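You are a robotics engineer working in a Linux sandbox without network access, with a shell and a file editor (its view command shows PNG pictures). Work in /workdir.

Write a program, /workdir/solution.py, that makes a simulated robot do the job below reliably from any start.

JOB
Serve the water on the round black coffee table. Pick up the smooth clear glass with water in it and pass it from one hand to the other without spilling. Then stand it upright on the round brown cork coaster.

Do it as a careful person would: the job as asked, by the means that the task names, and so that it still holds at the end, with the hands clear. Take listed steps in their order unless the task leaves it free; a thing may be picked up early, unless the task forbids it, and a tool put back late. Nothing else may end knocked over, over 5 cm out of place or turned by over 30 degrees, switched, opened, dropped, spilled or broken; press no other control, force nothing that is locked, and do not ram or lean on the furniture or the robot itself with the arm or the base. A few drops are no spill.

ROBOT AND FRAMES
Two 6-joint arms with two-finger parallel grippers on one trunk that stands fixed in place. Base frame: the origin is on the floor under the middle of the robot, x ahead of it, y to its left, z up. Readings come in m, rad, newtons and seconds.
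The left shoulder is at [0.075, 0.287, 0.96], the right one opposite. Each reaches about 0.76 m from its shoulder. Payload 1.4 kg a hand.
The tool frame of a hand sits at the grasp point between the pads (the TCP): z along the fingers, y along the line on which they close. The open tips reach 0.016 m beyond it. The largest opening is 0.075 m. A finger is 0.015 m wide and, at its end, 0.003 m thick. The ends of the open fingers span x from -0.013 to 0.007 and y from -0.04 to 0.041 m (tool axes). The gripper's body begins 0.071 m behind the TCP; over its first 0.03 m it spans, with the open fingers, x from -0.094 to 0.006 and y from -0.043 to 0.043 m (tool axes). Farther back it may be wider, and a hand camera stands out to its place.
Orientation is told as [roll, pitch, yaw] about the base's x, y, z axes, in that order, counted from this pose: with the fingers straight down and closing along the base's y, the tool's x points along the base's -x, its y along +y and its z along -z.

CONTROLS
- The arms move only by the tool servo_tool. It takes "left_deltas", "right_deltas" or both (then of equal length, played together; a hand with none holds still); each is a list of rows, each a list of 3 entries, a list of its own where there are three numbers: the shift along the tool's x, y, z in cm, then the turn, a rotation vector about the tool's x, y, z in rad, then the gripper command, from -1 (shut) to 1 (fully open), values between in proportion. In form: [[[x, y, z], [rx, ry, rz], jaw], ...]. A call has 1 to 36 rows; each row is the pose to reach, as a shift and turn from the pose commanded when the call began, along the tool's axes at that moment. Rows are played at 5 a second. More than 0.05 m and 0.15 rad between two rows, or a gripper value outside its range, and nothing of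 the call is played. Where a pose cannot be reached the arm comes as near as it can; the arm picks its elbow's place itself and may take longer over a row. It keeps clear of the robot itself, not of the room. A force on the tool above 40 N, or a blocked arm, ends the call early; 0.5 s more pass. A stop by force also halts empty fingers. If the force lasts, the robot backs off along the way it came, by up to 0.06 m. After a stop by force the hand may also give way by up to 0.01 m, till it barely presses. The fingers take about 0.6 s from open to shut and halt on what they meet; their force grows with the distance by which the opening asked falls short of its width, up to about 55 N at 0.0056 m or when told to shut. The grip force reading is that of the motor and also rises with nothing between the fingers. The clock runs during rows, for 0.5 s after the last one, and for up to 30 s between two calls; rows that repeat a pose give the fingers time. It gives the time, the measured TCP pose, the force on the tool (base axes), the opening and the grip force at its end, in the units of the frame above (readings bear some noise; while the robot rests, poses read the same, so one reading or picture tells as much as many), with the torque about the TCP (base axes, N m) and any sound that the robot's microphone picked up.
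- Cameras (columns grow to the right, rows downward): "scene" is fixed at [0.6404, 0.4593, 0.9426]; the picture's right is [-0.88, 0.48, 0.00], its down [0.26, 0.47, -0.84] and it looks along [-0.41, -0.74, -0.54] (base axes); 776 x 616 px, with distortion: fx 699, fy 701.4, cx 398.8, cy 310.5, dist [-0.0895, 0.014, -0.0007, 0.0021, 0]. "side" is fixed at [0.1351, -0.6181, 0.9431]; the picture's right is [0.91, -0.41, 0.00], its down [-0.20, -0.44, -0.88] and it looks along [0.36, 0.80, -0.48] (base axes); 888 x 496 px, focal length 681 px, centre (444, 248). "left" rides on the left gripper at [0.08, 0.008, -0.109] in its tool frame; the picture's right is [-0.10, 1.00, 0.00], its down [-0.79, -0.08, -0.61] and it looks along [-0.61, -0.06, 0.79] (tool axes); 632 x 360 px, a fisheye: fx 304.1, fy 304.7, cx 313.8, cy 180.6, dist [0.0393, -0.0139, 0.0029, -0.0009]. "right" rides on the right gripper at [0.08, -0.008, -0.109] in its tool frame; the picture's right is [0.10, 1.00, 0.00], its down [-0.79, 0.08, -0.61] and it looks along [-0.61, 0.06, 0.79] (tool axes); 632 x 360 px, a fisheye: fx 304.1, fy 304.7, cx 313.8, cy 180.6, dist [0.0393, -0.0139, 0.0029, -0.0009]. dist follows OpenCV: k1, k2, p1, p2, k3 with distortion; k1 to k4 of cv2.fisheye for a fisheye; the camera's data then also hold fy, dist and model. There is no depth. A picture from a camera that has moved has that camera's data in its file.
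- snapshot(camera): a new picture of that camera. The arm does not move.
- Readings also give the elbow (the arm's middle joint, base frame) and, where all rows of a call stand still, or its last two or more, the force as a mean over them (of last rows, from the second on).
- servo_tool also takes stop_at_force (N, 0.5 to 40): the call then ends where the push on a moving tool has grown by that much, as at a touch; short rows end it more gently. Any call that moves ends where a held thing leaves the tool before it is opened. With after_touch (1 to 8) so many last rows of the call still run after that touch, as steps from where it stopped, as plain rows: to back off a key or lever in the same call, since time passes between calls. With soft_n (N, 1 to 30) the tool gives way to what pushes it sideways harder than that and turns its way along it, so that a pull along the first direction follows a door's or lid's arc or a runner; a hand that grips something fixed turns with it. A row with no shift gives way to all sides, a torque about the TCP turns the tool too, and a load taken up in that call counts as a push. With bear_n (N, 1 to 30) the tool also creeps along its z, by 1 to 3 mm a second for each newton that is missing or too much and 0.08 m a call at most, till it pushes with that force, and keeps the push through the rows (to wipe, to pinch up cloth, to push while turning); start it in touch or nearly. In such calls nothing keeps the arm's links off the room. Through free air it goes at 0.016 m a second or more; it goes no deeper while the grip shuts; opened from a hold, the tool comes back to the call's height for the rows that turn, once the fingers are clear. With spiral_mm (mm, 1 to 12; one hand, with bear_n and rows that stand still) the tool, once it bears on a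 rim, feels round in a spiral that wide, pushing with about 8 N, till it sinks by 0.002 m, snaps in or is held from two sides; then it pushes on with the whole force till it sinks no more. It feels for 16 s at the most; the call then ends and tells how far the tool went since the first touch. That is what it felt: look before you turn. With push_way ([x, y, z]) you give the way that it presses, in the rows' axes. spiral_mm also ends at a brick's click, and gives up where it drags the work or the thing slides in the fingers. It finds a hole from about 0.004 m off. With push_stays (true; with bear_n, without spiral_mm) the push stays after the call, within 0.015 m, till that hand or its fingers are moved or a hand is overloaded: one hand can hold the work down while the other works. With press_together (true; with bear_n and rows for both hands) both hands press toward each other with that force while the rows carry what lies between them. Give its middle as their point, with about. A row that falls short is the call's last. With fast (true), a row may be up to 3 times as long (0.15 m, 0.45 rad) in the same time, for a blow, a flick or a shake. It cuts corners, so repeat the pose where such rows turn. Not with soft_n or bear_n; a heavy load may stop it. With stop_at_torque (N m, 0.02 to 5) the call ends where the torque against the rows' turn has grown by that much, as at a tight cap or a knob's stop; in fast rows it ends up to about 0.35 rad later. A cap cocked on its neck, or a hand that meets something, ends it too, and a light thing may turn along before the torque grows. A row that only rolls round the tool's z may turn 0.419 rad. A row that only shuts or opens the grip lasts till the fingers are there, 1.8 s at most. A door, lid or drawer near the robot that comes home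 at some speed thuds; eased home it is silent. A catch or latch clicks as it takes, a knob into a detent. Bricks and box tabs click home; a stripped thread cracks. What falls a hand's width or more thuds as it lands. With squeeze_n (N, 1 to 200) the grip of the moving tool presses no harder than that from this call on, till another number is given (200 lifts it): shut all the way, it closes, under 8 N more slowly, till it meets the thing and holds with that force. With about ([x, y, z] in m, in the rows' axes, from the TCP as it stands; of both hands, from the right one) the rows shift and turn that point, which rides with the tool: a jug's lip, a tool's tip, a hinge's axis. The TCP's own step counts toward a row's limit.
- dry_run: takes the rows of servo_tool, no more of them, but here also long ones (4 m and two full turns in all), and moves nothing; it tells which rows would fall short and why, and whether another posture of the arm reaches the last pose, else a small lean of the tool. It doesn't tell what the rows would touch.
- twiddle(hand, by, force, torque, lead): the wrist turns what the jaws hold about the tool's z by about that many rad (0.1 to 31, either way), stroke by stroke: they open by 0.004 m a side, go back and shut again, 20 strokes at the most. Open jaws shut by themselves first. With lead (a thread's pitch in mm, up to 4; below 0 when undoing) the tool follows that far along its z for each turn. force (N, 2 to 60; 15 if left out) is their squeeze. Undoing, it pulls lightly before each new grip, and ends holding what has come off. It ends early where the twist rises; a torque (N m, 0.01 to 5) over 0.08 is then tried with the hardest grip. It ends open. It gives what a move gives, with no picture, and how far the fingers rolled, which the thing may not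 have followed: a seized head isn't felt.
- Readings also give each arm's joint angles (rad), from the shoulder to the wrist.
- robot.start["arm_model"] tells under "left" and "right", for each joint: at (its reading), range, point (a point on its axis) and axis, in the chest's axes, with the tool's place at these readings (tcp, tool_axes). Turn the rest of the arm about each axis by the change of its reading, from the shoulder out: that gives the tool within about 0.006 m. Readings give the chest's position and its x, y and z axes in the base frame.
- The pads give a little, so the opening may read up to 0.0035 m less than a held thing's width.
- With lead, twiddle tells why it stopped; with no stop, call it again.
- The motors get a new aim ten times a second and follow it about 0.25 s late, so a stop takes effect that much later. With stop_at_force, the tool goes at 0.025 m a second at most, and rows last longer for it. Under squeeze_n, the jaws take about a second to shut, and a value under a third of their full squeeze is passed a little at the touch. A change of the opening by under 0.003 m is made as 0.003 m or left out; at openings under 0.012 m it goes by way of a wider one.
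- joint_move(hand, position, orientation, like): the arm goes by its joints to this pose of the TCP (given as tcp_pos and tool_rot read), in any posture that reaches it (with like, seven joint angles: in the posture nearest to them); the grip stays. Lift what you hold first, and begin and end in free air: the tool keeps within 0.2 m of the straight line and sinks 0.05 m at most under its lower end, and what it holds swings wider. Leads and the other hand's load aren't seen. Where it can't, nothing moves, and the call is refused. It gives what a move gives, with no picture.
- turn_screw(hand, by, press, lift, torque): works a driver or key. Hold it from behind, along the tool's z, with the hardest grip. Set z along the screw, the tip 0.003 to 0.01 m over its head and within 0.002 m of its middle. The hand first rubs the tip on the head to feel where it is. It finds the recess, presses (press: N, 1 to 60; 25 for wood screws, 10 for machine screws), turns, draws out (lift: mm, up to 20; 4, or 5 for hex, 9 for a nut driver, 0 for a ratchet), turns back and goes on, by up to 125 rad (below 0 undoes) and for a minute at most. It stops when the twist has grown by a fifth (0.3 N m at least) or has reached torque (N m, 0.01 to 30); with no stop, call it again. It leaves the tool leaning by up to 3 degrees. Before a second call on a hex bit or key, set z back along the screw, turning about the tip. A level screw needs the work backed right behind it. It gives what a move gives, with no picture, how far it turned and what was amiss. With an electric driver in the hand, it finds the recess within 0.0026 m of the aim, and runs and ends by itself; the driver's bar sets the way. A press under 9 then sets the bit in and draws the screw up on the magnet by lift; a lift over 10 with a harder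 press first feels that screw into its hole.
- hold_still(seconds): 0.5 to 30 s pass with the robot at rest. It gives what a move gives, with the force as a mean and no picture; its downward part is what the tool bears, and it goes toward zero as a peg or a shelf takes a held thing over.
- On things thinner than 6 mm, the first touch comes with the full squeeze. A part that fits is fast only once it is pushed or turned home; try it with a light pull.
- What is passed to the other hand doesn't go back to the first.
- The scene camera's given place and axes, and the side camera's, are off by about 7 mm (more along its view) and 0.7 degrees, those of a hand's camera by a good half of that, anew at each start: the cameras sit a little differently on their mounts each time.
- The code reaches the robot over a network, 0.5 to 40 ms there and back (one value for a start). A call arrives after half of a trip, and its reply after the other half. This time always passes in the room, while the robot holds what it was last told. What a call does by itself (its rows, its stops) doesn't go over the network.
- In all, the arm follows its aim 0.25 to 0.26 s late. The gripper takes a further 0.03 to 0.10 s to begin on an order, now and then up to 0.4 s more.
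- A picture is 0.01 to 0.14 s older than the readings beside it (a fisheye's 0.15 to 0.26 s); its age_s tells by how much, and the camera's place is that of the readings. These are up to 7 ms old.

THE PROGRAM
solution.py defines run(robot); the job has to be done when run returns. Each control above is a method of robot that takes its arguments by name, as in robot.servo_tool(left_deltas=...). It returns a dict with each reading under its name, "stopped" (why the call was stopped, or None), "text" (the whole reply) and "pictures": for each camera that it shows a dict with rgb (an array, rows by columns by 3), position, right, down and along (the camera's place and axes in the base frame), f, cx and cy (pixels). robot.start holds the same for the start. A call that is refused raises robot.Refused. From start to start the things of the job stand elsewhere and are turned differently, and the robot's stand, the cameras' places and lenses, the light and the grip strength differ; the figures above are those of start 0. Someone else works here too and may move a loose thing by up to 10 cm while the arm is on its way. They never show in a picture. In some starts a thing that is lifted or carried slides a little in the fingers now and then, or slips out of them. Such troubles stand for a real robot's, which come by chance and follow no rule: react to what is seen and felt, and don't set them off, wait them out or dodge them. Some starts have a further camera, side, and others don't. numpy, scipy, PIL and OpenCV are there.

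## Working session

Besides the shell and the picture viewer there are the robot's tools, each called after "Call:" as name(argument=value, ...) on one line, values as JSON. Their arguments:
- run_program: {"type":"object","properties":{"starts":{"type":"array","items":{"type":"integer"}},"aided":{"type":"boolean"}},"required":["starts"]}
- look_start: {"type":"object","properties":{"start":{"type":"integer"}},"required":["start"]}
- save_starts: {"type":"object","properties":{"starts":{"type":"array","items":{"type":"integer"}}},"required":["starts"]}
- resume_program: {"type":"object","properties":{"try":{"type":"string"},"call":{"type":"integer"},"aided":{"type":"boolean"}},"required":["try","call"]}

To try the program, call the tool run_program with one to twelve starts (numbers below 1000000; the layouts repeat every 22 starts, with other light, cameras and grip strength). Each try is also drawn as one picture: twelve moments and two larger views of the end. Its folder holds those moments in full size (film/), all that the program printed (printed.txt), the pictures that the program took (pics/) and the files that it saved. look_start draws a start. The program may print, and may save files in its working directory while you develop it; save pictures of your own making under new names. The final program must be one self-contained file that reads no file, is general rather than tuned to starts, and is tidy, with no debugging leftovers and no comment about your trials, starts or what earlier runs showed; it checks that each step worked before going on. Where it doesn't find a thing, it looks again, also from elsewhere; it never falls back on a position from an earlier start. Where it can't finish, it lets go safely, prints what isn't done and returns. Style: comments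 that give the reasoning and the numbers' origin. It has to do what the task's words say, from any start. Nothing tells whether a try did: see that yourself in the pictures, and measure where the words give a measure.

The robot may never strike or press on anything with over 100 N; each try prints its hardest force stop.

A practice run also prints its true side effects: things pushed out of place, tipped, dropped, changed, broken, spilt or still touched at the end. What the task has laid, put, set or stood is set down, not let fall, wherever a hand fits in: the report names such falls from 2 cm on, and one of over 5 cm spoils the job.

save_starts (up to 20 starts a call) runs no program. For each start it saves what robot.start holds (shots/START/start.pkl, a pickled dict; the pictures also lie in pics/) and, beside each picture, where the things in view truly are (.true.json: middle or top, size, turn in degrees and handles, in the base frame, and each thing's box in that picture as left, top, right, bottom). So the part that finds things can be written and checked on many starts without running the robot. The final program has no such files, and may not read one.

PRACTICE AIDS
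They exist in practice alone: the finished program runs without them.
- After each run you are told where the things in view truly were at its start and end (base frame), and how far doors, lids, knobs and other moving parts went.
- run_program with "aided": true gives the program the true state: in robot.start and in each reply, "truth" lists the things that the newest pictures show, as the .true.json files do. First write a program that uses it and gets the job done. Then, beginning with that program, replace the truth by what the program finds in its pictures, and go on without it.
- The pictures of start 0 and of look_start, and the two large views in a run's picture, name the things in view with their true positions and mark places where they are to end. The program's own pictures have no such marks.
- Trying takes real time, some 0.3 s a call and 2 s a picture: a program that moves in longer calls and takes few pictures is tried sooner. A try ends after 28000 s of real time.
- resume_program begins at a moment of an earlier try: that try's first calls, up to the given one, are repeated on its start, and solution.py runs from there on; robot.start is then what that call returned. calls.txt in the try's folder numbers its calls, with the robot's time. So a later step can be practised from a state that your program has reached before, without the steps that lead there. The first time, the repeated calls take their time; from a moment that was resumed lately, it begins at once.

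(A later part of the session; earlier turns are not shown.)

```bash
cd /workdir/dev; cat p5_job.py
```

```text
# ------------------------------------------------------------------------------------------------------ the job

TRAVEL, CARRY, CREEP = 0.13, 0.06, 0.025  # top speeds (m/s): in free air, with the water, and close to a touch
GAP = 0.04         # under the carried glass: well clear of the table, and low enough to land upright from
LOW_GAP = 0.025    # near the coaster: what its thickness, the glass's lean and the error in height call for
HIGH_GAP = 0.15    # over every rim, where no way leads between the vessels
MAX_SLIDE = 0.012  # half the depth of the pinch, and about the room between the two hands at the pass
ON_COASTER = COASTER_RADIUS - FOOT_RADIUS - 0.006  # the whole foot is on the cork, with 6 mm for the measurement
OFF_COASTER = COASTER_RADIUS + FOOT_RADIUS + 0.016  # the foot is clear of it, even if it falls from a moving hand
SURE = 0.25        # the least votes or score to believe in: half of what a thing in plain view gets
FEASIBLE = -0.1    # the least mark to go ahead with; the balls overstate the hand by about that much (3 mm)
ROUNDS = 20        # of looking and acting; without a setback the job takes two

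HEADINGS = np.radians(np.arange(-140, 141, 5))
TRUNK = Vessel(np.array([0.0, 0.0, 0.9]), 0.1, 1.0)  # the robot's column, as an obstacle

# Poses from which a hand's camera has most of the table in view, and that differ in every joint, as calibrating
# needs: degrees round the table toward the hand's own side, distance from its middle, height, degrees of lean.
SURVEY = [(35, 0.24, 0.77, 0), (80, 0.2, 0.73, 15), (60, 0.2, 0.7, 35), (30, 0.24, 0.67, 30)]


class Job:
    def __init__(self, robot):
        self.body = Body(robot)
        self.table = find_table([View(self.body.cameras[name], data, robot.start)
                                 for name, data in robot.start["pictures"].items()])
        self.coaster = None
        self.foot = self.axis = None  # of the glass, when it last stood
        self.refuge = None            # the last bare spot that the carried glass was over
        self.obstacles = [TRUNK]
        self.giver = self.receiver = None
        self.calibrated = self.passed = self.placed = False
        self.viewpoints = itertools.cycle([(0, 0.0), (15, 0.02), (8, -0.015)])  # each survey looks from elsewhere

    # Looking

    def survey(self):
        """Look the table over with both hands, and find the coaster, the glass and all that stands in the way."""
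        body, views = self.body, []
        if not self.calibrated:
            for camera in body.cameras.values():
                camera.error[:] = 0.0
        # Within these bounds the wrists keep off the shoulder beam and all poses are in reach.
        middle = np.clip(self.table, [0.56, -0.04, 0.0], [0.6, 0.04, 0.0])
        swing, rise = next(self.viewpoints)
        for angle, distance, height, lean in SURVEY:
            goals = {}
            for hand in body.hands:
                heading = bearing(middle) - MIRROR[hand.side] * np.radians(angle + swing)
                tcp = middle - distance * level(heading) + (height + rise) * UP
                goals[hand], hand.jaw = (tcp, tool_axes(heading, np.radians(lean))), FULL_OPENING
            body.move(goals, TRAVEL)
            views += body.look(SIDES if views else None)
        if not self.calibrated:
            # Before calibrating, edges may lie 40 px off (6 degrees); the large table draws them in first.
            self.table = find_table(views)
            discs = [(self.table, TABLE_RADIUS, False)]
            calibrate(views, discs, (40, 20))
            discs.append((find_coaster(views, self.table, blur=0.009)[0], COASTER_RADIUS, True))
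            calibrate(views, discs, (16, 8, 4, 3))
        self.calibrated = False  # a calibration is kept only if all pictures then agree on the things
        self.find_things(views)
        self.calibrated = True
        note('found', g=self.foot.copy(), C=self.coaster.copy(), T=self.table.copy(), obstacles=[tuple(o) for o in self.obstacles])  #DEV

    def find_things(self, views):
        self.coaster, votes = find_coaster(views, self.table)
        dbg('coaster', self.coaster.round(3), votes.round(2))  #DEV
        if votes < SURE:
            raise Setback("the coaster was not found")
        vessels = find_vessels(views, self.table)
        dbg([(r, t.round(3).tolist(), round(float(s), 2)) for t, r, s in vessels])  #DEV
        glass = next((vessel for vessel in vessels if vessel.radius == RIM_RADIUS), None)
        if not glass:
            raise Setback("the clear glass was not found standing on the table")
        # What was seen before and is not seen now may only be hidden, so it stays an obstacle.
        self.obstacles = [vessel for vessel in distinct(vessels + self.obstacles) if vessel is not glass]
        self.foot = self.ground(glass.top)
        self.locate(views)

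    def ground(self, point):
        return at_height(point, COASTER_TOP if span(point, self.coaster) < COASTER_RADIUS else TABLE_TOP)

    def held_over(self, spot):
        """Where to hold the glass's foot. Lower near the coaster, since a fall on its edge can flick it away."""
        return at_height(spot, TABLE_TOP + (GAP if span(spot, self.coaster) > OFF_COASTER else LOW_GAP))

    def bare(self, spot):
        """Whether the glass could stand here on the table itself, with a centimetre to spare."""
        return (span(spot, self.coaster) > OFF_COASTER and span(spot, self.table) < TABLE_RADIUS - FOOT_RADIUS - 0.01
                and all(span(spot, top) > radius + GLASS_RADIUS + 0.01 for top, radius, _ in self.obstacles))

    def bare_spots(self, middle):
        """Such spots within 18 cm of a place."""
        return list(filter(self.bare, plane_grid(at_height(middle, TABLE_TOP), 0.175, 0.035).reshape(-1, 3)))

    def locate(self, views):
        """Measure the standing glass anew. With one side on the coaster's edge it may lean by up to 10 degrees."""
        window = np.array([0.025, 0.025, 0.008])
        rim, self.axis, score = fit_glass(views, self.foot + GLASS_HEIGHT * UP, UP, -window, window, np.radians(10))
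        dbg('standing', (1000 * (rim - GLASS_HEIGHT * UP - self.foot)).round(1), np.degrees(self.axis[:2]).round(1), round(score, 2))  #DEV
        if score < SURE or span(rim, self.foot) > window[0] / 2:
            raise Setback("the glass is no longer where it was seen")
        self.foot = self.ground(rim)

    def line_up(self, view):
        """Let the gripping hand's own camera say where the glass is across the fingers: no arm error enters that."""
        window = np.array([0.008, 0.008, 0.005])
        rim, axis, _ = fit_glass([view], self.foot + GLASS_HEIGHT * UP, self.axis, -window, window, np.radians(3))
        between_pads = rim - (GLASS_HEIGHT - SIDE_GRIP.offset[2]) * axis
        across = level(bearing(view.tool[:, 1]))
        dbg('sideways', (1000 * (between_pads - self.foot) @ across).round(1))  #DEV
        self.foot = self.foot + (between_pads - self.foot) @ across * across

    def check_surroundings(self, views, glass):
        """Follow the coaster while it can be seen, and stop if a vessel stands near the glass where none did."""
        coaster, votes = find_coaster(views, self.table)
        dbg('   coaster', (1000 * (coaster - self.coaster)).round(), votes.round(2))  #DEV
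        if votes > SURE:
            self.coaster = coaster
        for vessel in find_vessels(views, self.table):
            near = 0.06 < span(vessel.top, glass) < 0.25  # not the glass itself, and within a hand's length of it
            if near and vessel.votes > SURE and all(span(vessel.top, top) > 0.02 for top, _, _ in self.obstacles):
                self.obstacles.insert(0, vessel)
                raise Setback("something on the table has been moved")

    def measure(self, hand, views):
        """Find how the glass sits in the fingers; return how far it has slid (stance axes)."""
        foot, axis, _ = hand.glass()
        # It can slide down till it meets the table or its rim leaves the fingers, but little in any other way.
        drop = min(foot[2] - TABLE_TOP + 0.01, 0.065)
        rim, axis, _ = fit_glass(views, foot + GLASS_HEIGHT * axis, axis,
                                 [-0.014, -0.014, -drop], [0.014, 0.014, 0.01], np.radians(11))
        if self.bare(rim):
            self.refuge = self.ground(rim)
        dbg('watch', hand.side, (1000 * hand.saw_glass(rim, axis)).round(1), np.degrees(rotvec(hand.hold.tool @ hand.grip.tool.T)).round(1), round(_, 2), 'gap %.0f' % (1000 * (hand.glass()[0][2] - TABLE_TOP)))  #DEV
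        return hand.saw_glass(rim, axis)

    def watch(self, hand):
        """Check that the hand still has the glass where it gripped it, and that nothing has come into its way."""
        views = self.body.look()
        if not self.body.holds(hand):
            raise Setback(f"the glass slipped out of the {hand.side} hand")
        ahead, _, up = self.measure(hand, views)
        # Deeper in the fingers the glass is held as well as before, but the other hand can no longer come in.
        if -up > MAX_SLIDE or (-ahead > MAX_SLIDE and not self.receiver.hold):
            raise Setback(f"the glass has slid in the {hand.side} hand")
        self.check_surroundings(views, hand.glass()[0])

    # Planning

    def rate(self, hand, stances, foot, headings):
        """For each heading, the best of the stances and its mark, the ways in and out included."""
        marks = np.array([np.min([hand.ease(*stance.pose(foot, headings, shift), self.obstacles)
                                  for shift in (0.0, *stance.way_out)], 0) for stance in stances])
        marks = np.minimum(marks, marks / (1 + 3 * np.arange(len(stances))[:, None]))  # later ones are stopgaps
        # A straight wrist is best. A hand that points outward has its forearm in the other arm's way.
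        inward = -MIRROR[hand.side] * wrapped(headings - bearing(foot - hand.shoulder))
        return [stances[i] for i in marks.argmax(0)], marks.max(0) - np.where(inward > 0, 0.1, 3.0) * inward ** 2

    def choose(self, hand, stances, foot, headings=HEADINGS):
        """The best stance and heading for a glass at `foot`, and their mark."""
        best, marks = self.rate(hand, stances, foot, headings)
        index = marks.argmax()
        return best[index], headings[index], marks[index]

    def watcher_goal(self, busy, foot, heading):
        """Where the free hand looks on from: on its own side, and far enough round for a second line of sight."""
        hand, foot = self.body.other(busy), at_height(foot, TABLE_TOP)
        headings = heading - MIRROR[hand.side] * np.radians(np.arange(80, 181, 5))
        stance, heading, _ = self.choose(hand, LOOKOUTS, foot, headings)
        return {hand: stance.pose(foot, heading)}

    def plan_pass(self):
        """The spot of the pass (bare table, where a fall does least harm), the giver's heading, and the pinch."""
        def worth(spot):
            """Short ways are better, above all for the pinch, which is the weaker hold."""
            return np.exp(-span(spot, self.coaster) / 0.05 - span(spot, self.foot) / 0.15)

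        pinch = self.choose(self.receiver, self.receiver.pinches, self.coaster)[0]
        square = MIRROR[self.giver.side] * np.pi / 2
        best, plan = FEASIBLE, None
        for spot in sorted(self.bare_spots(self.coaster), key=worth, reverse=True):
            if worth(spot) < best:
                break
            marks = np.min([self.rate(self.giver, [SIDE_GRIP], spot + GAP * UP, HEADINGS)[1],
                            self.rate(self.receiver, [pinch], spot + GAP * UP, HEADINGS + square)[1],
                            self.rate(self.receiver, [pinch], spot, HEADINGS + square)[1]], 0)
            mark = min(marks.max(), worth(spot) * marks.max())
            if mark > best:
                best, plan = mark, (spot, HEADINGS[marks.argmax()], pinch)
        if not plan:
            raise Setback("there is no room for both hands")
        dbg('pass', round(best, 2), plan[0].round(3), np.degrees(plan[1]).round(), np.degrees(np.arccos(-pinch.tool[2, 2])).round())  #DEV
        return plan

    def route(self, hand, spot, heading):
        """Stops (foot, heading) on the way to the spot: straight if there is room, else in a bow, else over the top."""
        foot, _, first_heading = hand.glass()
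        # A stop at least every 8 cm, and every 5 cm toward the coaster: a glass that has slid down would push it
        # along. The first and the last stop only change the height.
        legs = 1 + int(span(foot, spot) / (0.08 if self.bare(spot) else 0.055))
        shares = np.minimum(np.arange(legs + 2) / legs, 1.0)
        headings = first_heading + shares * wrapped(heading - first_heading)
        aside = unit(np.cross(UP, spot - foot))
        options = []
        for high, bow in itertools.product((False, True), (0.0, 0.02, -0.02, 0.05, -0.05, 0.1, -0.1)):
            feet = foot + shares[:, None] * (spot - foot) + (4 * bow * shares * (1 - shares))[:, None] * aside
            feet = np.array([self.held_over(each) for each in feet])
            feet[:-1, 2] = TABLE_TOP + HIGH_GAP if high else feet[:, 2].min()
            by_coaster = span(feet, self.coaster).min() < OFF_COASTER
            # Full marks for 2 cm between the glass and other vessels, and 4 cm from its middle to the table's edge.
            mark = min(hand.ease(*hand.carrying().pose(feet[1:], headings[1:]), self.obstacles).min(),
                       clearance(feet[None, 1:] + GLASS_RADIUS * UP, GLASS_RADIUS, self.obstacles)[0] / 0.02,
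                       (TABLE_RADIUS - span(feet[1:], self.table).max()) / 0.04)
            options.append((mark - 3 * abs(bow) - 0.8 * high - 0.3 * by_coaster, feet))
        return list(zip(max(options, key=lambda option: option[0])[1], headings))

    # Doing

    def pick_up(self, hand, stances):
        body = self.body
        grip, heading, mark = self.choose(hand, stances, self.foot)
        dbg('pick', hand.side, np.degrees(heading).round(), round(mark, 2), np.degrees(np.arccos(-grip.tool[2, 2])).round())  #DEV
        if mark < FEASIBLE:
            raise Setback(f"the {hand.side} hand cannot get at the glass")
        near, above = grip.way_out
        hand.jaw = grip.jaws[0]
        body.move({hand: grip.pose(self.foot, heading, above), **self.watcher_goal(hand, self.foot, heading)}, TRAVEL)
        for shift in (np.mean(grip.way_out, 0), near):  # things may be moved at any time, so look before each leg
            views = body.look()
            self.locate(views)
            self.check_surroundings(views, self.foot)
            body.move({hand: grip.pose(self.foot, heading, shift)}, CARRY)
        body.settle(hand)
        views = body.look()
        self.locate(views)
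        if grip is SIDE_GRIP:
            self.line_up(next(view for view in views if view.camera.name == hand.side))
        body.move({hand: grip.pose(self.foot, heading, np.multiply(near, 0.8))}, CREEP)
        body.settle(hand)
        self.refuge, self.placed = self.foot, False
        self.close_on(hand, grip, self.foot, heading)
        body.shift_weight({hand: 1.0})
        body.move({hand: grip.pose(self.held_over(self.foot), heading)}, CARRY)
        body.settle(hand)
        self.watch(hand)

    def close_on(self, hand, grip, foot, heading):
        hand.grip = hand.hold = grip
        self.body.move({hand: grip.pose(foot, heading)}, CREEP)
        self.body.set_jaw(hand, grip.jaws[1])
        if not self.body.holds(hand):
            raise Setback(f"the {hand.side} hand did not get hold of the glass")

    def carry(self, hand, spot, last_heading):
        for foot, heading in self.route(hand, spot, last_heading):
            here, _, facing = hand.glass()
            if np.linalg.norm(foot - here) < 0.01 and abs(wrapped(heading - facing)) < 0.1:
                continue  # it is as good as there
            self.body.move({hand: hand.carrying().pose(foot, heading), **self.watcher_goal(hand, foot, heading)}, CARRY)
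            self.watch(hand)

    def pass_over(self):
        body, giver, receiver = self.body, self.giver, self.receiver

        def under_rim():
            """The foot of an upright glass with the same rim: the pinch has to meet the rim, however it leans."""
            foot, axis, _ = giver.glass()
            return foot + GLASS_HEIGHT * (axis - UP)

        spot, heading, pinch = self.plan_pass()
        self.carry(giver, spot, heading)
        body.settle(giver)
        heading += MIRROR[giver.side] * np.pi / 2  # square to the giver, the pinch lands on the far wall
        near, above = pinch.way_out
        receiver.jaw = pinch.jaws[0]
        body.move({receiver: pinch.pose(under_rim(), heading, above)}, TRAVEL)
        body.move({receiver: pinch.pose(under_rim(), heading, near)}, CARRY)
        body.settle(receiver)
        self.watch(giver)
        body.move({receiver: pinch.pose(under_rim(), heading, near)}, CREEP)
        self.close_on(receiver, pinch, under_rim(), heading)
        self.watch(giver)  # the giver lets go only of a glass that is still in the air and deep in the pinch
        body.shift_weight({giver: 0.0, receiver: 1.0})
        self.release(giver)
        self.passed = body.holds(receiver)
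        body.move(self.watcher_goal(receiver, spot, heading), TRAVEL)
        body.settle(receiver)
        self.watch(receiver)

    def serve(self):
        hand = self.receiver
        for _ in range(3):  # the coaster may be moved meanwhile
            foot, _, heading = hand.glass()
            if span(foot, self.coaster) > COASTER_RADIUS:
                heading = self.choose(hand, [hand.hold], self.coaster)[1]
            self.carry(hand, self.coaster, heading)
            if span(hand.glass()[0], self.coaster) < COASTER_RADIUS / 2:
                self.set_down(hand, self.coaster)
                return
        raise Setback("the glass could not be brought over the coaster")

    def set_down(self, hand, spot):
        """Right the glass, stand it on the spot and let go."""
        body = self.body
        foot, _, heading = hand.glass()
        margin = 0.012  # three times the error in the foot's measured height
        if np.linalg.norm(foot - spot) > margin:
            height = max(foot[2], COASTER_TOP + margin)
            for stop in (at_height(foot, height), at_height(spot, height), spot + margin * UP):
                body.move({hand: hand.hold.pose(stop, heading)}, CREEP)
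            body.settle(hand)
        body.move({hand: hand.hold.pose(spot, heading)}, CREEP)
        # Without its lift against the weight the arm would sink by 15 mm, so the glass is sure to stand after this.
        body.shift_weight({hand: 0.0})
        dbg('sunk', (1000 * (hand.pose()[0] - hand.aimed_pose()[0])).round(1))  #DEV
        self.placed = self.passed
        self.release(hand)

    def release(self, hand):
        """Open the fingers and leave by the way they came. Fingers that have shut on nothing go straight up."""
        tcp, tool = hand.aimed_pose()
        spin = turn(hand.glass()[2] * UP)
        near, above = hand.grip.way_out
        hand.load = 0.0
        if self.body.opening(hand) < hand.grip.widths[0]:
            near = 0.05 * UP
        else:
            hand.slacken()  # an arm under strain would spring as the fingers open
            self.body.stay([hand], 2)
            self.body.set_jaw(hand, hand.grip.jaws[0])
        self.body.move({hand: (tcp + spin @ near, tool)}, CREEP)
        hand.grip = hand.hold = None
        self.body.move({hand: (tcp + spin @ above, tool)}, TRAVEL)

    def resting_place(self, foot):
        """Where to stand a glass that cannot be carried on. Before the pass, the coaster is not yet its place."""
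        distance = span(foot, self.coaster)
        if distance < COASTER_RADIUS - 0.01 and foot[2] < COASTER_TOP + 0.008:
            return self.ground(foot)  # it has slid down on to the cork, and what hold is left would not lift it
        return self.coaster if self.passed and distance < OFF_COASTER else self.refuge

    def let_go(self):
        """From any state: put the glass down safely, and bring both hands up clear of the things on the table."""
        for hand in sorted(self.body.hands, key=lambda hand: hand.load):
            tcp, tool = hand.aimed_pose()
            if hand.load and self.body.holds(hand):
                self.measure(hand, self.body.look())
                self.set_down(hand, self.resting_place(hand.glass()[0]))
            elif hand.hold:
                self.release(hand)
            elif tcp[2] < TABLE_TOP + 0.19:  # from 0.19 m on, even the camera of a leaning hand is above the rims
                self.body.move({hand: (at_height(tcp, TABLE_TOP + 0.2), tool)}, CARRY)

    def fetch(self, hand):
        """Bring the glass by its rim to a spot where the hand can get round it."""
        spots = self.bare_spots(self.foot)
        if not spots:
            raise Setback("there is no room to grip the glass from the side")
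        spot = max(spots, key=lambda spot: self.choose(hand, [SIDE_GRIP], spot)[2] - 2 * span(spot, self.foot))
        dbg('fetch', spot)  #DEV
        self.pick_up(hand, hand.pinches)
        self.carry(hand, spot, self.choose(hand, [hand.hold], spot)[1])
        self.set_down(hand, spot)

    def go_on(self):
        """Do what is left of the job, from a glass that stands and has just been found."""
        if not self.giver:  # the glass goes from the hand on its side to the hand on the coaster's side
            self.giver, self.receiver = sorted(
                self.body.hands, key=lambda hand: span(hand.shoulder, self.foot) - span(hand.shoulder, self.coaster))
        if self.passed:  # it must not go back to the first hand
            self.pick_up(self.receiver, self.receiver.pinches)
            self.serve()
        elif self.choose(self.giver, [SIDE_GRIP], self.foot)[2] < FEASIBLE:
            self.fetch(self.giver)
        else:
            self.plan_pass()  # a glass that cannot be passed is not lifted
            self.pick_up(self.giver, [SIDE_GRIP])
            self.pass_over()
            self.serve()

    def served(self):
        """Whether the glass was set down after the pass, and is seen upright with its whole foot on the coaster."""
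        return self.placed and span(self.foot, self.coaster) < ON_COASTER and self.axis[2] > np.cos(np.radians(5))


def run(robot):
    job = Job(robot)
    for _ in range(ROUNDS):
        try:
            job.let_go()
            job.survey()
            if job.served():
                print("Done: the glass was passed from hand to hand and stands on the coaster.")
                return
            job.go_on()
        except Setback as setback:
            print(f"Setback: {setback}.")
    try:
        job.let_go()
    except Setback as setback:
        print(f"Not done: the hands are not clear, since {setback}.")
    if not job.passed:
        print("Not done: the glass was not passed from one hand to the other.")
    print("Not done: the glass has not been seen standing upright on the coaster after a pass.")
```

```bash
cd /workdir/dev; cat p4_hand.py
```

```text
# -------------------------------------------------------------------------------------------------------- grips

FULL_OPENING = 0.075


@dataclass(frozen=True, eq=False)
class Stance:
    """How a hand stands to the upright glass: x along the hand's heading, z up, from the middle of the foot."""
    offset: np.ndarray   # of the TCP
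    tool: np.ndarray     # the tool's axes
    way_out: tuple = ()  # two shifts: just clear of the glass, and higher than all rims
    jaws: tuple = ()     # the openings to ask for: on the way in and out, and to grip
    widths: tuple = ()   # between these readings of the opening, the fingers have the glass

    def pose(self, foot, heading, shift=0.0):
        spin = turn(np.multiply.outer(heading, UP))
        return foot + spin @ (self.offset + shift), spin @ self.tool


# Round the glass where its wall is upright, above the centre of its weight. At a lean of 70 degrees the camera
# under the hand clears the table by 2 cm, and the gripper's body leaves the far half of the rim free. Asking for
# 60 mm gives the full squeeze, yet fingers that lose the glass cannot snap shut on its rim and tip it.
SIDE_GRIP = Stance(np.array([-0.005, 0.0, 0.078]), tool_axes(0.0, np.radians(70)),
                   way_out=((-0.045, 0.0, 0.0), (-0.08, 0.0, 0.12)), jaws=(FULL_OPENING, 0.06), widths=(0.064, 0.0745))


def rim_pinch(side, lean):
    """One finger inside the wall and one outside, on the hand's own side of the glass; `lean` is in degrees.

    With the TCP 22 mm under the rim the pads lie wholly on the wall and the tip stays above the water. The small
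    shift along x keeps the slanted pads centred on the wall's curve. Across that curve they shut to about 7 mm.
    """
    offset = np.array([0.0003 * (lean - 32), 0.032 * MIRROR[side], GLASS_HEIGHT - 0.022])
    return Stance(offset, tool_axes(0.0, np.radians(lean)),
                  way_out=((0.0, 0.0, 0.06), (-0.02, 0.0, 0.1)), jaws=(0.034, 0.0), widths=(0.0012, 0.016))


# From these the free hand's camera has the whole glass in view, with the hand well above every rim.
LOOKOUTS = [Stance(np.array([-distance, 0.0, 0.27]), tool_axes(0.0, np.radians(lean)))
            for distance, lean in ((0.22, 30), (0.16, 20), (0.28, 40))]


# --------------------------------------------------------------------------------------------- moving the arms

# Measured traits of the soft joints, from the shoulder to the wrist: how far (rad) each trails its command through
# friction, and how far it gives under the full glass for each metre of lever.
FRICTION = np.array([2.8, 10.0, 4.0, 3.5, 5.0, 4.5]) / 1000
SAG = np.repeat([0.038, 0.3], 3)
WEIGHT_HEIGHT = 0.042  # the centre of the full glass's weight, over its foot

# Balls that enclose an open hand (x, y, z in the tool's axes and radius, in mm): finger, body, wrist and camera.
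HAND_BALLS = np.array([(-3, 40, 8, 12), (-15, 45, -25, 22), (-15, 38, -60, 24), (-70, 38, -60, 24),
                       (-44, 0, -100, 50), (-44, 0, -170, 55), (40, 0, -122, 12), (86, 8, -117, 18)]) / 1000
HAND_BALLS = np.r_[HAND_BALLS, HAND_BALLS * [1, -1, 1, 1]]
FOREARM_RADIUS = 0.06
BEAM = ([-1.0, -1.0, 0.765], [0.165, 1.0, 0.885])  # the box round the shoulder beam that the robot keeps its arms off


class Setback(Exception):
    """A step did not work out."""


def clearance(centres, radii, obstacles):
    """The least gap between each set of balls and the obstacles."""
    return np.min([np.maximum(span(centres, top) - radius - 0.002, centres[..., 2] - top[2]) - radii
                   for top, radius, _ in obstacles], (0, 2))  # a wall reaches 2 mm beyond the middle of its rim


class Hand:
    """One arm. `joints` is what it reads, `aim` what it should read, and `command` what it is told to that end."""

    def __init__(self, camera, start):
        self.side, self.linkage = camera.name, camera.linkage
        self.shoulder = self.linkage.points[0]
        self.pinches = [rim_pinch(self.side, lean) for lean in (25, 33, 42)]  # the steepest holds best
        self.joints = self.aim = self.command = read_joints(start, self.side)
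        self.lead = self.trim = np.zeros(6)  # added to the aim against friction, and against what error remains
        self.jaw = FULL_OPENING              # the opening asked for
        self.load = 0.0                      # the share of the glass's weight that the hand bears
        self.grip = self.hold = None         # its stance to the glass: as meant, and as last seen
        self.held_back_at = []

    def pose(self):
        return self.linkage.forward(self.joints)[:2]

    def aimed_pose(self):
        return self.linkage.forward(self.aim)[:2]

    def astray(self):
        """Whether the tool is twice as far off its aim as sag, friction and the other hand's pull can account for."""
        (tcp, tool), (aimed_tcp, aimed_tool) = self.pose(), self.aimed_pose()
        return np.linalg.norm(tcp - aimed_tcp) > 0.045 or np.linalg.norm(rotvec(tool @ aimed_tool.T)) > 0.25

    def glass(self):
        """Foot and axis of the held glass, and the hand's heading."""
        tcp, tool = self.pose()
        frame = tool @ self.hold.tool.T
        return tcp - frame @ self.hold.offset, frame[:, 2], bearing(frame[:, 0])

    def saw_glass(self, rim, axis):
        """Take in where the held glass is; return how far its rim is from where it was meant to be (stance axes)."""
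        tcp, tool = self.pose()
        ahead = unit(np.cross(tool[:, 1], axis))
        frame = np.array([ahead, np.cross(axis, ahead), axis])
        self.hold = replace(self.hold, offset=frame @ (tcp - rim) + GLASS_HEIGHT * UP, tool=frame @ tool)
        return self.grip.tool @ tool.T @ (rim - tcp) + self.grip.offset - GLASS_HEIGHT * UP

    def carrying(self):
        """The stance to the held glass's foot in which the hand keeps the lean it gripped with."""
        return replace(self.grip, offset=self.grip.tool @ self.hold.tool.T @ self.hold.offset)

    def sag(self):
        """How much more the joints have to be told in order to bear the glass."""
        if not self.hold:
            return 0.0
        _, tool, jacobian = self.linkage.forward(self.aim)
        weight_at = tool @ self.hold.tool.T @ (WEIGHT_HEIGHT * UP - self.hold.offset)
        return SAG * (np.r_[UP, np.cross(weight_at, UP)] @ jacobian)

    def rows(self, path, load):
        """Rows for servo_tool that take the aim along a path of joint readings while the load changes evenly."""
        commands = []
        for joints, share in zip(path, np.linspace(self.load, load, len(path) + 1)[1:]):
            self.lean_into(joints - self.aim)
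            self.aim = joints
            commands.append(np.clip(joints + self.lead + self.trim + share * self.sag(), *self.linkage.ends))
        origin, axes = self.linkage.chain(self.command)[:2]
        tcps, tools = self.linkage.chain(np.array(commands))[:2]
        self.command, self.load = commands[-1], load
        return [[shift.tolist(), spin.tolist(), 2 * self.jaw / FULL_OPENING - 1]
                for shift, spin in zip(100 * (tcps - origin) @ axes, rotvec(axes.T @ tools))]

    def lean_into(self, motion):
        """Friction turns round as soon as a joint does; the gain of 10 only softens that jump."""
        self.lead = np.clip(self.lead + 10 * motion, -FRICTION, FRICTION)

    def correct(self):
        """Make up for the joints' miss, unless it is under 1 mm at arm's length; never by enough to press hard."""
        miss = self.aim - self.joints
        miss *= np.abs(miss) > 0.0015
        self.trim = np.clip(self.trim + miss, -0.04, 0.04)
        self.lean_into(miss)

    def slacken(self):
        """Aim at where the arm is, so that it pushes on nothing."""
        self.aim, self.lead, self.trim = self.joints, np.zeros(6), np.zeros(6)

    def start_afresh(self, was_stopped):
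        """Go on from where a call broke off. After a stop, the robot has made the measured pose its command."""
        self.slacken()
        self.command = self.joints + (0.0 if was_stopped else self.load * self.sag())

    def ease(self, tcps, tools, obstacles):
        """A mark for each pose: below 0 it cannot be taken, and 1 leaves room to spare.

        That is 0.12 rad to the joints' ends, 3 cm to the obstacles and the shoulder beam, and 0.4 rad to any
        posture in which the arm was held back before.
        """
        joints, room = self.linkage.inverse(tcps, tools, self.linkage.home)
        elbow, wrist = self.linkage.chain(joints)[3][2:4]
        forearm = np.linspace(elbow, wrist, 5, axis=1)
        centres = np.concatenate([tcps[:, None] + HAND_BALLS[:, :3] @ tools.mT, forearm], 1)
        radii = np.r_[HAND_BALLS[:, 3], [FOREARM_RADIUS] * 5]
        off_beam = (np.linalg.norm(centres - np.clip(centres, *BEAM), axis=-1) - radii).min(1)
        marks = [room / 0.12, clearance(centres, radii, obstacles) / 0.03, off_beam / 0.03]
        marks += [(np.abs(joints - posture).max(1) - 0.1) / 0.3 for posture in self.held_back_at]
        return np.minimum(np.min(marks, 0), 1.0)


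class Body:
    """All calls to the robot, in true poses."""

    def __init__(self, robot):
        self.robot, self.reading = robot, robot.start
        self.cameras = {name: Camera(robot.start, name) for name in robot.start["pictures"]}
        self.hands = [Hand(self.cameras[side], robot.start) for side in SIDES]

    def other(self, hand):
        return next(other for other in self.hands if other is not hand)

    def read(self, reading):
        self.reading = reading
        for hand in self.hands:
            hand.joints = read_joints(reading, hand.side)
        note('state', **{h.side: dict(cmd=h.command, aim=h.aim, err=self.cameras[h.side].error.copy(), load=h.load, trim=h.trim, hold=h.hold and (h.hold.offset, h.hold.tool)) for h in self.hands})  #DEV

    def opening(self, hand):
        return self.reading[f"{hand.side}_gripper_width"]

    def holds(self, hand):
        low, high = hand.grip.widths
        return low < self.opening(hand) < high

    def send(self, paths, loads=None):
        """Play each hand's path of joint readings. Return why the robot stopped, and the hands that fell short."""
        rows = {f"{hand.side}_deltas": hand.rows(path, loads[hand] if loads else hand.load)
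                for hand, path in paths.items()}
        try:
            self.read(self.robot.servo_tool(**rows))
        except self.robot.Refused:
            stopped, short = None, list(paths)
        else:
            stopped = self.reading["stopped"]
            short = [hand for hand in paths
                     if hand.astray() or f"{hand.side} hand out of reach" in self.reading["text"]]
        for hand in self.hands if stopped else short:  # a stop is felt by the resting hand too
            hand.start_afresh(stopped)
        return stopped, short

    def play(self, paths, loads=None):
        origins = {hand: hand.aim for hand in paths}
        stopped, short = self.send(paths, loads)
        if stopped:
            raise Setback(stopped)
        if short:
            for hand in short:
                hand.held_back_at.append(hand.joints)
            # At the limit hardly any move is allowed, but the way back is known to be free.
            self.send({hand: np.linspace(hand.aim, origins[hand], len(paths[hand]))[1:] for hand in paths})
            raise Setback(f"the {short[0].side} arm did not get where it was sent")

    def move(self, goals, speed):
        """Take each hand in a straight line to its (TCP, tool axes), easing in and out so that no water slops."""
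        lines = {}
        for hand, (tcp, tool) in goals.items():
            here, here_tool = hand.aimed_pose()
            lines[hand] = here, here_tool, tcp - here, rotvec(tool @ here_tool.T)
        # A turn counts by the way of the wrist, 0.2 m off. There are 5 rows a second, 36 to a call, and the easing
        # curve's top speed is 1.5 times its mean. The last row repeats the goal.
        length = max(max(np.linalg.norm(shift), 0.2 * np.linalg.norm(spin)) for _, _, shift, spin in lines.values())
        count = min(35, 2 + int(1.5 * 5 * length / speed))
        share = np.minimum(1, np.arange(1, count + 2) / count)[:, None]
        share = share * share * (3 - 2 * share)
        self.play({hand: hand.linkage.inverse(here + share * shift, turn(share * spin) @ tool, hand.aim)[0]
                   for hand, (here, tool, shift, spin) in lines.items()})

    def stay(self, hands, rows, loads=None):
        self.play({hand: [hand.aim] * rows for hand in hands}, loads)

    def settle(self, hand):
        for _ in range(2):
            hand.correct()
            self.stay([hand], 2)

    def set_jaw(self, hand, jaw):
        hand.jaw = jaw
        self.stay([hand], 4)  # the fingers take 0.6 s, and may begin 0.5 s late

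    def shift_weight(self, loads):
        """Let the hands take up or give off the glass's weight within a second, so that no arm drops or jumps."""
        self.stay(loads, 5, loads)

    def look(self, names=None):
        self.read(self.robot.hold_still(seconds=0.5))  # a picture is up to 0.26 s older than the readings
        note('look', errs={c: self.cameras[c].error.copy() for c in self.cameras})  #DEV
        return [View(self.cameras[name], self.robot.snapshot(camera=name)["pictures"][name], self.reading)
                for name in names or self.cameras]
```

```bash
cd /workdir/dev; cat p1_base.py
```

```text
"""Serve a glass of water: pick it up, pass it to the other hand, stand it on the coaster.

The glass is 73 mm wide and the jaws open 75 mm, while cameras and joint readings are off by several millimetres
and degrees. So the program first looks at the table from four poses and works these errors out. Then:

1. One hand grips the glass from the side and carries it low over the table toward the coaster.
2. The other hand pinches the far wall from above, the only part that the first hand leaves free.
3. The first hand backs out; the second stands the glass on the coaster and withdraws.
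4. Both hands look at the result.

The glass is measured in the pictures after every step. Whatever goes wrong raises a Setback: the glass is put
down, the table is looked over anew, and the job goes on from what is found.

Lengths are in m and angles in rad, in the base frame, unless a comment says otherwise.
"""

import itertools
from collections import namedtuple
from dataclasses import dataclass, replace

import cv2
import numpy as np
from scipy.spatial.transform import Rotation

# Measured sizes of the things. Where they stand is always found in the pictures.
TABLE_TOP, TABLE_RADIUS = 0.425, 0.2525
COASTER_TOP, COASTER_RADIUS = TABLE_TOP + 0.006, 0.05
GLASS_HEIGHT, GLASS_RADIUS, FOOT_RADIUS = 0.118, 0.037, 0.029
RIM_RADIUS = 0.0347  # to the middle of the wall, where the rim shows as a thin line

SIDES = ("left", "right")
MIRROR = {"left": 1, "right": -1}
JOINTS = [0, 1, 3, 4, 5, 6]  # of an arm's seven readings, the third has no motor
UP = np.array([0.0, 0.0, 1.0])
FINGERS_DOWN = np.diag([-1.0, 1.0, -1.0])  # the tool's axes at zero roll, pitch and yaw


# ---------------------------------------------------------------------------------------------------- geometry

def unit(vectors):
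    return vectors / (np.linalg.norm(vectors, axis=-1, keepdims=True) + 1e-12)


def turn(rotation_vector):
    return Rotation.from_rotvec(rotation_vector).as_matrix()


def rotvec(matrix):
    return Rotation.from_matrix(matrix).as_rotvec()


def wrapped(angle):
    return (angle + np.pi) % (2 * np.pi) - np.pi


def level(heading):
    """The level unit vector with this heading."""
    return np.stack([np.cos(heading), np.sin(heading), 0.0 * heading], -1)


def bearing(vector):
    return np.arctan2(vector[1], vector[0])


def span(one, other):
    """Distance as seen from above."""
    return np.linalg.norm((one - other)[..., :2], axis=-1)


def at_height(point, z):
    return np.array([point[0], point[1], z])


def tool_axes(heading, lean):
    """Axes of a tool whose fingers lean from straight down toward the heading, and close along a level line."""
    return turn(heading * UP) @ turn([0.0, -lean, 0.0]) @ FINGERS_DOWN


def read_pose(reading, side):
    axes = Rotation.from_euler("xyz", reading[f"{side}_tool_rot"]).as_matrix() @ FINGERS_DOWN
    return np.array(reading[f"{side}_tcp_pos"]), axes


def read_joints(reading, side):
    return np.array(reading[f"{side}_joint angles"])[JOINTS]


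class Linkage:
    """The kinematics of an arm whose joints truly stand `offsets` beyond their readings."""

    def __init__(self, start, side, offsets):
        model = start["arm_model"][side]
        chest = np.array(start["chest position"])
        self.offsets = offsets
        self.home = np.array(model["at"])[JOINTS]
        self.axes = unit(np.array(model["axis"])[JOINTS])
        self.points = np.array(model["point"])[JOINTS] + chest
        self.tcp = np.array(model["tcp"]) + chest
        self.tool = read_pose(start, side)[1]
        # Commands stay just inside the joints' ranges. Plans leave room for corrections on top of that: most at
        # the wrist's side bend, where a small shift of the tool takes a large turn, and at the elbow. That stays
        # bent by 20 degrees, because a stretched arm drifts by centimetres without its readings showing it.
        self.ends = np.array(model["range"])[JOINTS].T + [[0.02], [-0.02]]
        self.low = self.ends[0] + [0.02, 0.02, 0.55, 0.06, 0.2, 0.02]
        self.high = self.ends[1] - [0.02, 0.02, 0.02, 0.02, 0.2, 0.02]

    def chain(self, angles):
        """TCP, tool axes, and each joint's axis and place, for one or many sets of joint angles."""
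        rotation, shift, axes, points = np.eye(3) + 0 * angles[..., :1, None], 0.0, [], []
        for axis, point, angle in zip(self.axes, self.points, np.moveaxis(angles - self.home, -1, 0)):
            axes.append(rotation @ axis)
            points.append(rotation @ point + shift)
            rotation = rotation @ turn(angle[..., None] * axis)
            shift = points[-1] - rotation @ point
        return rotation @ self.tcp + shift, rotation @ self.tool, np.array(axes), np.array(points)

    def forward(self, joints):
        """True TCP, tool axes and Jacobian (shift of the TCP, then turn) at these readings."""
        tcp, tool, axes, points = self.chain(joints + self.offsets)
        return tcp, tool, np.moveaxis(np.concatenate([np.cross(axes, tcp - points), axes], -1), 0, -1)

    def inverse(self, tcp, tool, near):
        """Readings that come nearest to these true poses, and their room to the joints' ends (< 0: out of reach)."""
        joints = np.broadcast_to(near, np.shape(tcp)[:-1] + (6,))
        weight = np.repeat([1.0, 0.1], 3)[:, None]  # a turn counts by how far it moves a point 0.1 m off
        for _ in range(25):
            here, here_tool, jacobian = self.forward(joints)
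            error = weight * np.concatenate([tcp - here, rotvec(tool @ here_tool.mT)], -1)[..., None]
            if np.abs(error).max() < 1e-5:
                break
            jacobian = weight * jacobian
            for _ in range(2):  # damped least squares; the second time without the joints that press on an end
                step = np.linalg.solve(jacobian.mT @ jacobian + 1e-4 * np.eye(6), jacobian.mT @ error)[..., 0]
                free = np.where(step < 0, joints > self.low, joints < self.high)
                jacobian = jacobian * free[..., None, :]
            step /= np.maximum(1.0, np.abs(step).max(-1, keepdims=True) / 0.4)
            joints = np.clip(joints + step, self.low, self.high)
        room = np.minimum(joints - self.low, self.high - joints).min(-1)
        return joints, room - 10 * np.linalg.norm(error, axis=(-1, -2))


# ----------------------------------------------------------------------------------------------------- cameras

class Camera:
    """Where a camera truly is. `error` holds its shift and turn on the mount, then its arm's joint offsets."""

    def __init__(self, start, name):
        data = start["pictures"][name]
        self.name = name
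        self.position = np.array(data["position"], float)
        self.axes = Rotation.from_matrix(np.array([data["right"], data["down"], data["along"]]).T).as_matrix()
        # `spread` is the size of the errors by the robot's description: about 7 mm and 0.7 degrees for a fixed
        # camera, half of that on a hand, and a few degrees in the arm.
        if name in SIDES:
            self.error, self.spread = np.zeros(12), np.repeat([0.004, 0.006, 0.04], [3, 3, 6])
            self.linkage = Linkage(start, name, self.error[6:])
            tcp, tool = read_pose(start, name)
            self.position, self.axes = tool.T @ (self.position - tcp), tool.T @ self.axes
        else:
            self.error, self.spread = np.zeros(6), np.repeat([0.008, 0.012], 3)
            self.linkage = None


class View:
    """One picture. `play` is the little by which the joints stood off their constant offsets just then."""

    def __init__(self, camera, data, reading):
        self.camera, self.data = camera, data
        self.rgb = data["rgb"].astype(np.float32)
        self.play = np.zeros(6)
        if camera.linkage:
            self.joints = read_joints(reading, camera.name)
            self.opening = reading[f"{camera.name}_gripper_width"]
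        self.update()

    def update(self):
        """Work out the pose, and how it shifts and turns with each of the camera's errors."""
        camera = self.camera
        self.position, self.axes = camera.position + camera.error[:3], turn(camera.error[3:6]) @ camera.axes
        self.jacobian = np.eye(6)
        if camera.linkage:
            self.tcp, self.tool, arm = camera.linkage.forward(self.joints + self.play)
            self.position, self.axes = self.tcp + self.tool @ self.position, self.tool @ self.axes
            self.tcp_jacobian = arm[:3].copy()
            arm[:3] += np.cross(arm[3:].T, self.position - self.tcp).T
            self.jacobian = np.c_[np.kron(np.eye(2), self.tool), arm]

    def project(self, points):
        """Pixels of points, by OpenCV's lens models. Angles are capped, so that far-off points stay outside."""
        data = self.data
        x, y, z = np.moveaxis((points - self.position) @ self.axes, -1, 0)
        k = data.get("dist", np.zeros(5))
        if data.get("model") == "fisheye":
            across = np.hypot(x, y) + 1e-12
            angle = np.minimum(np.arctan2(across, z), 1.6)
            scale = angle * np.polyval([*k[::-1], 1.0], angle ** 2) / across
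            x, y = x * scale, y * scale
        else:
            z = np.maximum(z, 0.7 * np.hypot(x, y) + 1e-6)
            x, y = x / z, y / z
            r2 = x * x + y * y
            scale = np.polyval([k[4], k[1], k[0], 1.0], r2)
            x, y = (x * scale + 2 * k[2] * x * y + k[3] * (r2 + 2 * x * x),
                    y * scale + 2 * k[3] * x * y + k[2] * (r2 + 2 * y * y))
        return np.stack([data["f"] * x + data["cx"], data.get("fy", data["f"]) * y + data["cy"]], -1)

    def inside(self, pixels):
        return ((pixels > 1) & (pixels < np.array(self.rgb.shape[1::-1]) - 2)).all(-1)


def sample(image, pixels):
    pixels = pixels.astype(np.float32)
    return cv2.remap(image, pixels[..., 0], pixels[..., 1], cv2.INTER_LINEAR, borderMode=cv2.BORDER_REPLICATE)


def blurred(image, sigma):
    return cv2.GaussianBlur(image, (0, 0), sigma)


# ------------------------------------------------------------------------------------------------- calibration

# The straight edges of a shut finger as its hand's camera sees them: from, to, outward. Measured in mm, tool axes.
FINGER_EDGES = np.array([[(6.2, 20.9, -45.0), (5.7, 7.7, -12.3), (0, 1, 0)],
                         [(5.7, 7.7, -12.3), (5.3, 3.0, 15.8), (0, 1, 0)],
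                         [(-7.6, 0.4, 16.2), (-39.6, 1.5, -22.8), (0, -1, 0)]]) / 1000


def pixel_normals(view, points, along, outward):
    """Pixels of points on an edge that runs `along`, and the picture's directions across it, toward `outward`."""
    pixels = view.project(points)
    tangent = unit(view.project(points + 1e-4 * along) - pixels)
    normals = tangent[..., ::-1] * [1, -1]
    sign = np.sign(np.sum((view.project(points + 1e-4 * outward) - pixels) * normals, -1, keepdims=True))
    return pixels, normals * sign


def finger_outline(opening):
    """Points on both fingers' edges, with the directions along and outward (tool axes)."""
    share = np.linspace(0.1, 0.9, 10)[:, None, None]
    first, last, outward = np.moveaxis(FINGER_EDGES, 1, 0)
    one = np.array(np.broadcast_arrays(first + share * (last - first) + [0, opening / 2, 0],
                                       unit(last - first), unit(outward))).reshape(3, -1, 3)
    return np.concatenate([one, one * [1, -1, 1]], axis=1)


def finger_edges(views):
    """Outline points of the fingers, the pixels at which they show in one hand's pictures, and the normals there."""
    view = views[0]
    # In the mean picture the background fades, and the dark fingers stay sharp.
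    image = blurred(np.log(np.mean([each.rgb[..., 0] for each in views], 0) + 8), 0.7)
    local, along, outward = finger_outline(view.opening)
    points = view.tcp + local @ view.tool.T
    normals = pixel_normals(view, points, along @ view.tool.T, outward @ view.tool.T)[1]
    # First the outline as a whole, for camera shifts of up to four times their spread; then each point by itself.
    shifts = np.array(list(itertools.product(np.arange(-0.015, 0.0151, 0.001), repeat=3))) - view.camera.error[:3]
    pixels = view.project(points - (shifts @ view.tool.T)[:, None])
    step = sample(image, pixels + 1.5 * normals) - sample(image, pixels - 1.5 * normals)
    pixels = pixels[np.tanh(step / 0.3).mean(1).argmax()]
    offsets = np.arange(-3, 3.01, 0.1)
    line = pixels[:, None] + offsets[:, None] * normals[:, None]
    image = np.exp(image)
    step = sample(image, line + normals[:, None]) - sample(image, line - normals[:, None])
    good = step.max(1) > 8  # grey levels: more than grain
    return local[good], (pixels + offsets[step.argmax(1), None] * normals)[good], normals[good]


def disc_edges(view, centre, radius, is_cork, reach):
    """The same for the edge of a level disc, sought within `reach` px; the points are counted from its centre.

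    Both discs have an edge from dark to a warm, light colour: the black table against the wooden floor around it,
    and the cork against the table.
    """
    out = level(np.linspace(0, 2 * np.pi, 40 if is_cork else 120, endpoint=False))
    points = centre + radius * out
    # Toward the camera a disc's side wall shows. The cork's fades half way down; the table's hides the edge.
    facing = np.sum((view.position - points) * out, 1) > 0
    if is_cork:
        points[facing, 2] -= (COASTER_TOP - TABLE_TOP) / 2
    pixels, normals = pixel_normals(view, points, np.cross(UP, out), -out if is_cork else out)
    offsets = np.arange(-reach - 4, reach + 4.01, 0.2)
    line = pixels[:, None] + offsets[:, None] * normals[:, None]
    colour = sample(view.rgb, line)
    red = colour[..., 0]
    dark, light = red[:, :-40], colour[:, 40:]  # 4 px before and behind each place
    fits = ((dark < 0.5 * light[..., 0]) & (light[..., 0] > 1.25 * light[..., 2]) & (light[..., 0] > 60)
            & view.inside(line[:, :-40]) & view.inside(line[:, 40:]))
    step = (red[:, 25:-15] - red[:, 15:-25]) * fits  # from 1 px before to 1 px behind
    offsets = offsets[20:-20]
    best = (step * (1 - 0.5 * (offsets / reach) ** 2 * (reach > 4))).argmax(1)  # a wide search prefers near edges
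    good = (step.max(1) > 20) & (is_cork | ~facing)
    return points[good] - centre, (pixels + offsets[best, None] * normals)[good], normals[good]


def edge_rows(view, points, seen, normals):
    """How far (px) the seen edges lie from the points; and their slopes by the points' shift and the camera's pose."""
    pixels = view.project(points)
    slope = np.sum((view.project(points + 1e-5 * np.eye(3)[:, None]) - pixels) * normals, -1).T / 1e-5
    return np.sum((seen - pixels) * normals, 1), slope, np.c_[-slope, np.cross(slope, points - view.position)]


def improve(unknowns, terms):
    """One least-squares step on the unknown arrays, in place. A term is (miss, weight, (unknown, slope), ...)."""
    ends = np.cumsum([len(unknown) for unknown in unknowns])
    columns = {id(unknown): slice(end - len(unknown), end) for unknown, end in zip(unknowns, ends)}
    rows, misses = [], []
    for miss, weight, *slopes in terms:
        row = np.zeros((len(miss), ends[-1]))
        for unknown, slope in slopes:
            row[:, columns[id(unknown)]] = slope
        rows.append((row.T * weight).T)
        misses.append(miss * weight)
    step = np.linalg.lstsq(np.concatenate(rows), np.concatenate(misses), rcond=None)[0]
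    for unknown in unknowns:
        unknown += step[columns[id(unknown)]]


def calibrate(views, discs, reaches):
    """Adjust, in place, the cameras' errors and the discs' centres till all pictures agree with each other.

    The discs (centre, radius, is_cork) tie the cameras to each other and to the table; the fingers tie each hand's
    camera to its TCP. The edges are sought anew for each of the shrinking `reaches` (px).
    """
    cameras = list(dict.fromkeys(view.camera for view in views))
    unknowns = [camera.error for camera in cameras] + [view.play for view in views] + [disc[0] for disc in discs]
    own_views = [[view for view in views if view.camera is camera] for camera in cameras if camera.linkage]
    fingers = [(own[0], *finger_edges(own)) for own in own_views]
    for reach in reaches:
        edges = [(view, disc[0], *disc_edges(view, *disc, reach)) for view in views for disc in discs]
        for tolerance in (reach, reach / 2, reach / 4):  # edges that miss by more than this count for little
            # What is known beforehand: the errors' sizes, a play of about 0.1 degree, and the discs' heights.
            terms = [(-camera.error, 1 / camera.spread, (camera.error, np.eye(len(camera.error))))
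                     for camera in cameras]
            terms += [(-view.play, 1 / 0.002, (view.play, np.eye(6))) for view in views]
            terms += [(np.zeros(1), 1e6, (disc[0], UP)) for disc in discs]
            for view, centre, offsets, seen, normals in edges:
                miss, slope, twist = edge_rows(view, centre + offsets, seen, normals)
                slopes = [(centre, slope), (view.camera.error, twist @ view.jacobian)]
                if view.camera.linkage:
                    slopes.append((view.play, twist @ view.jacobian[:, 6:]))
                terms.append((miss, 1 / max(1.0, tolerance) / (1 + (miss / tolerance) ** 2), *slopes))
            for view, local, seen, normals in fingers:
                error = view.camera.error
                miss, _, twist = edge_rows(view, view.tcp + local @ view.tool.T, seen, normals)
                by_mount = twist @ view.jacobian * np.repeat([1, 0], 6)
                terms.append((miss, 1 / (1 + (miss / tolerance) ** 2), (error, by_mount)))
                # Whatever the joints' offsets are, together they move the TCP by some millimetres only.
                by_joints = np.c_[np.zeros((3, 6)), view.tcp_jacobian]
                terms.append((-by_joints @ error, 1 / 0.005, (error, by_joints)))
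            improve(unknowns, terms)
            for view in views:
                view.update()
```

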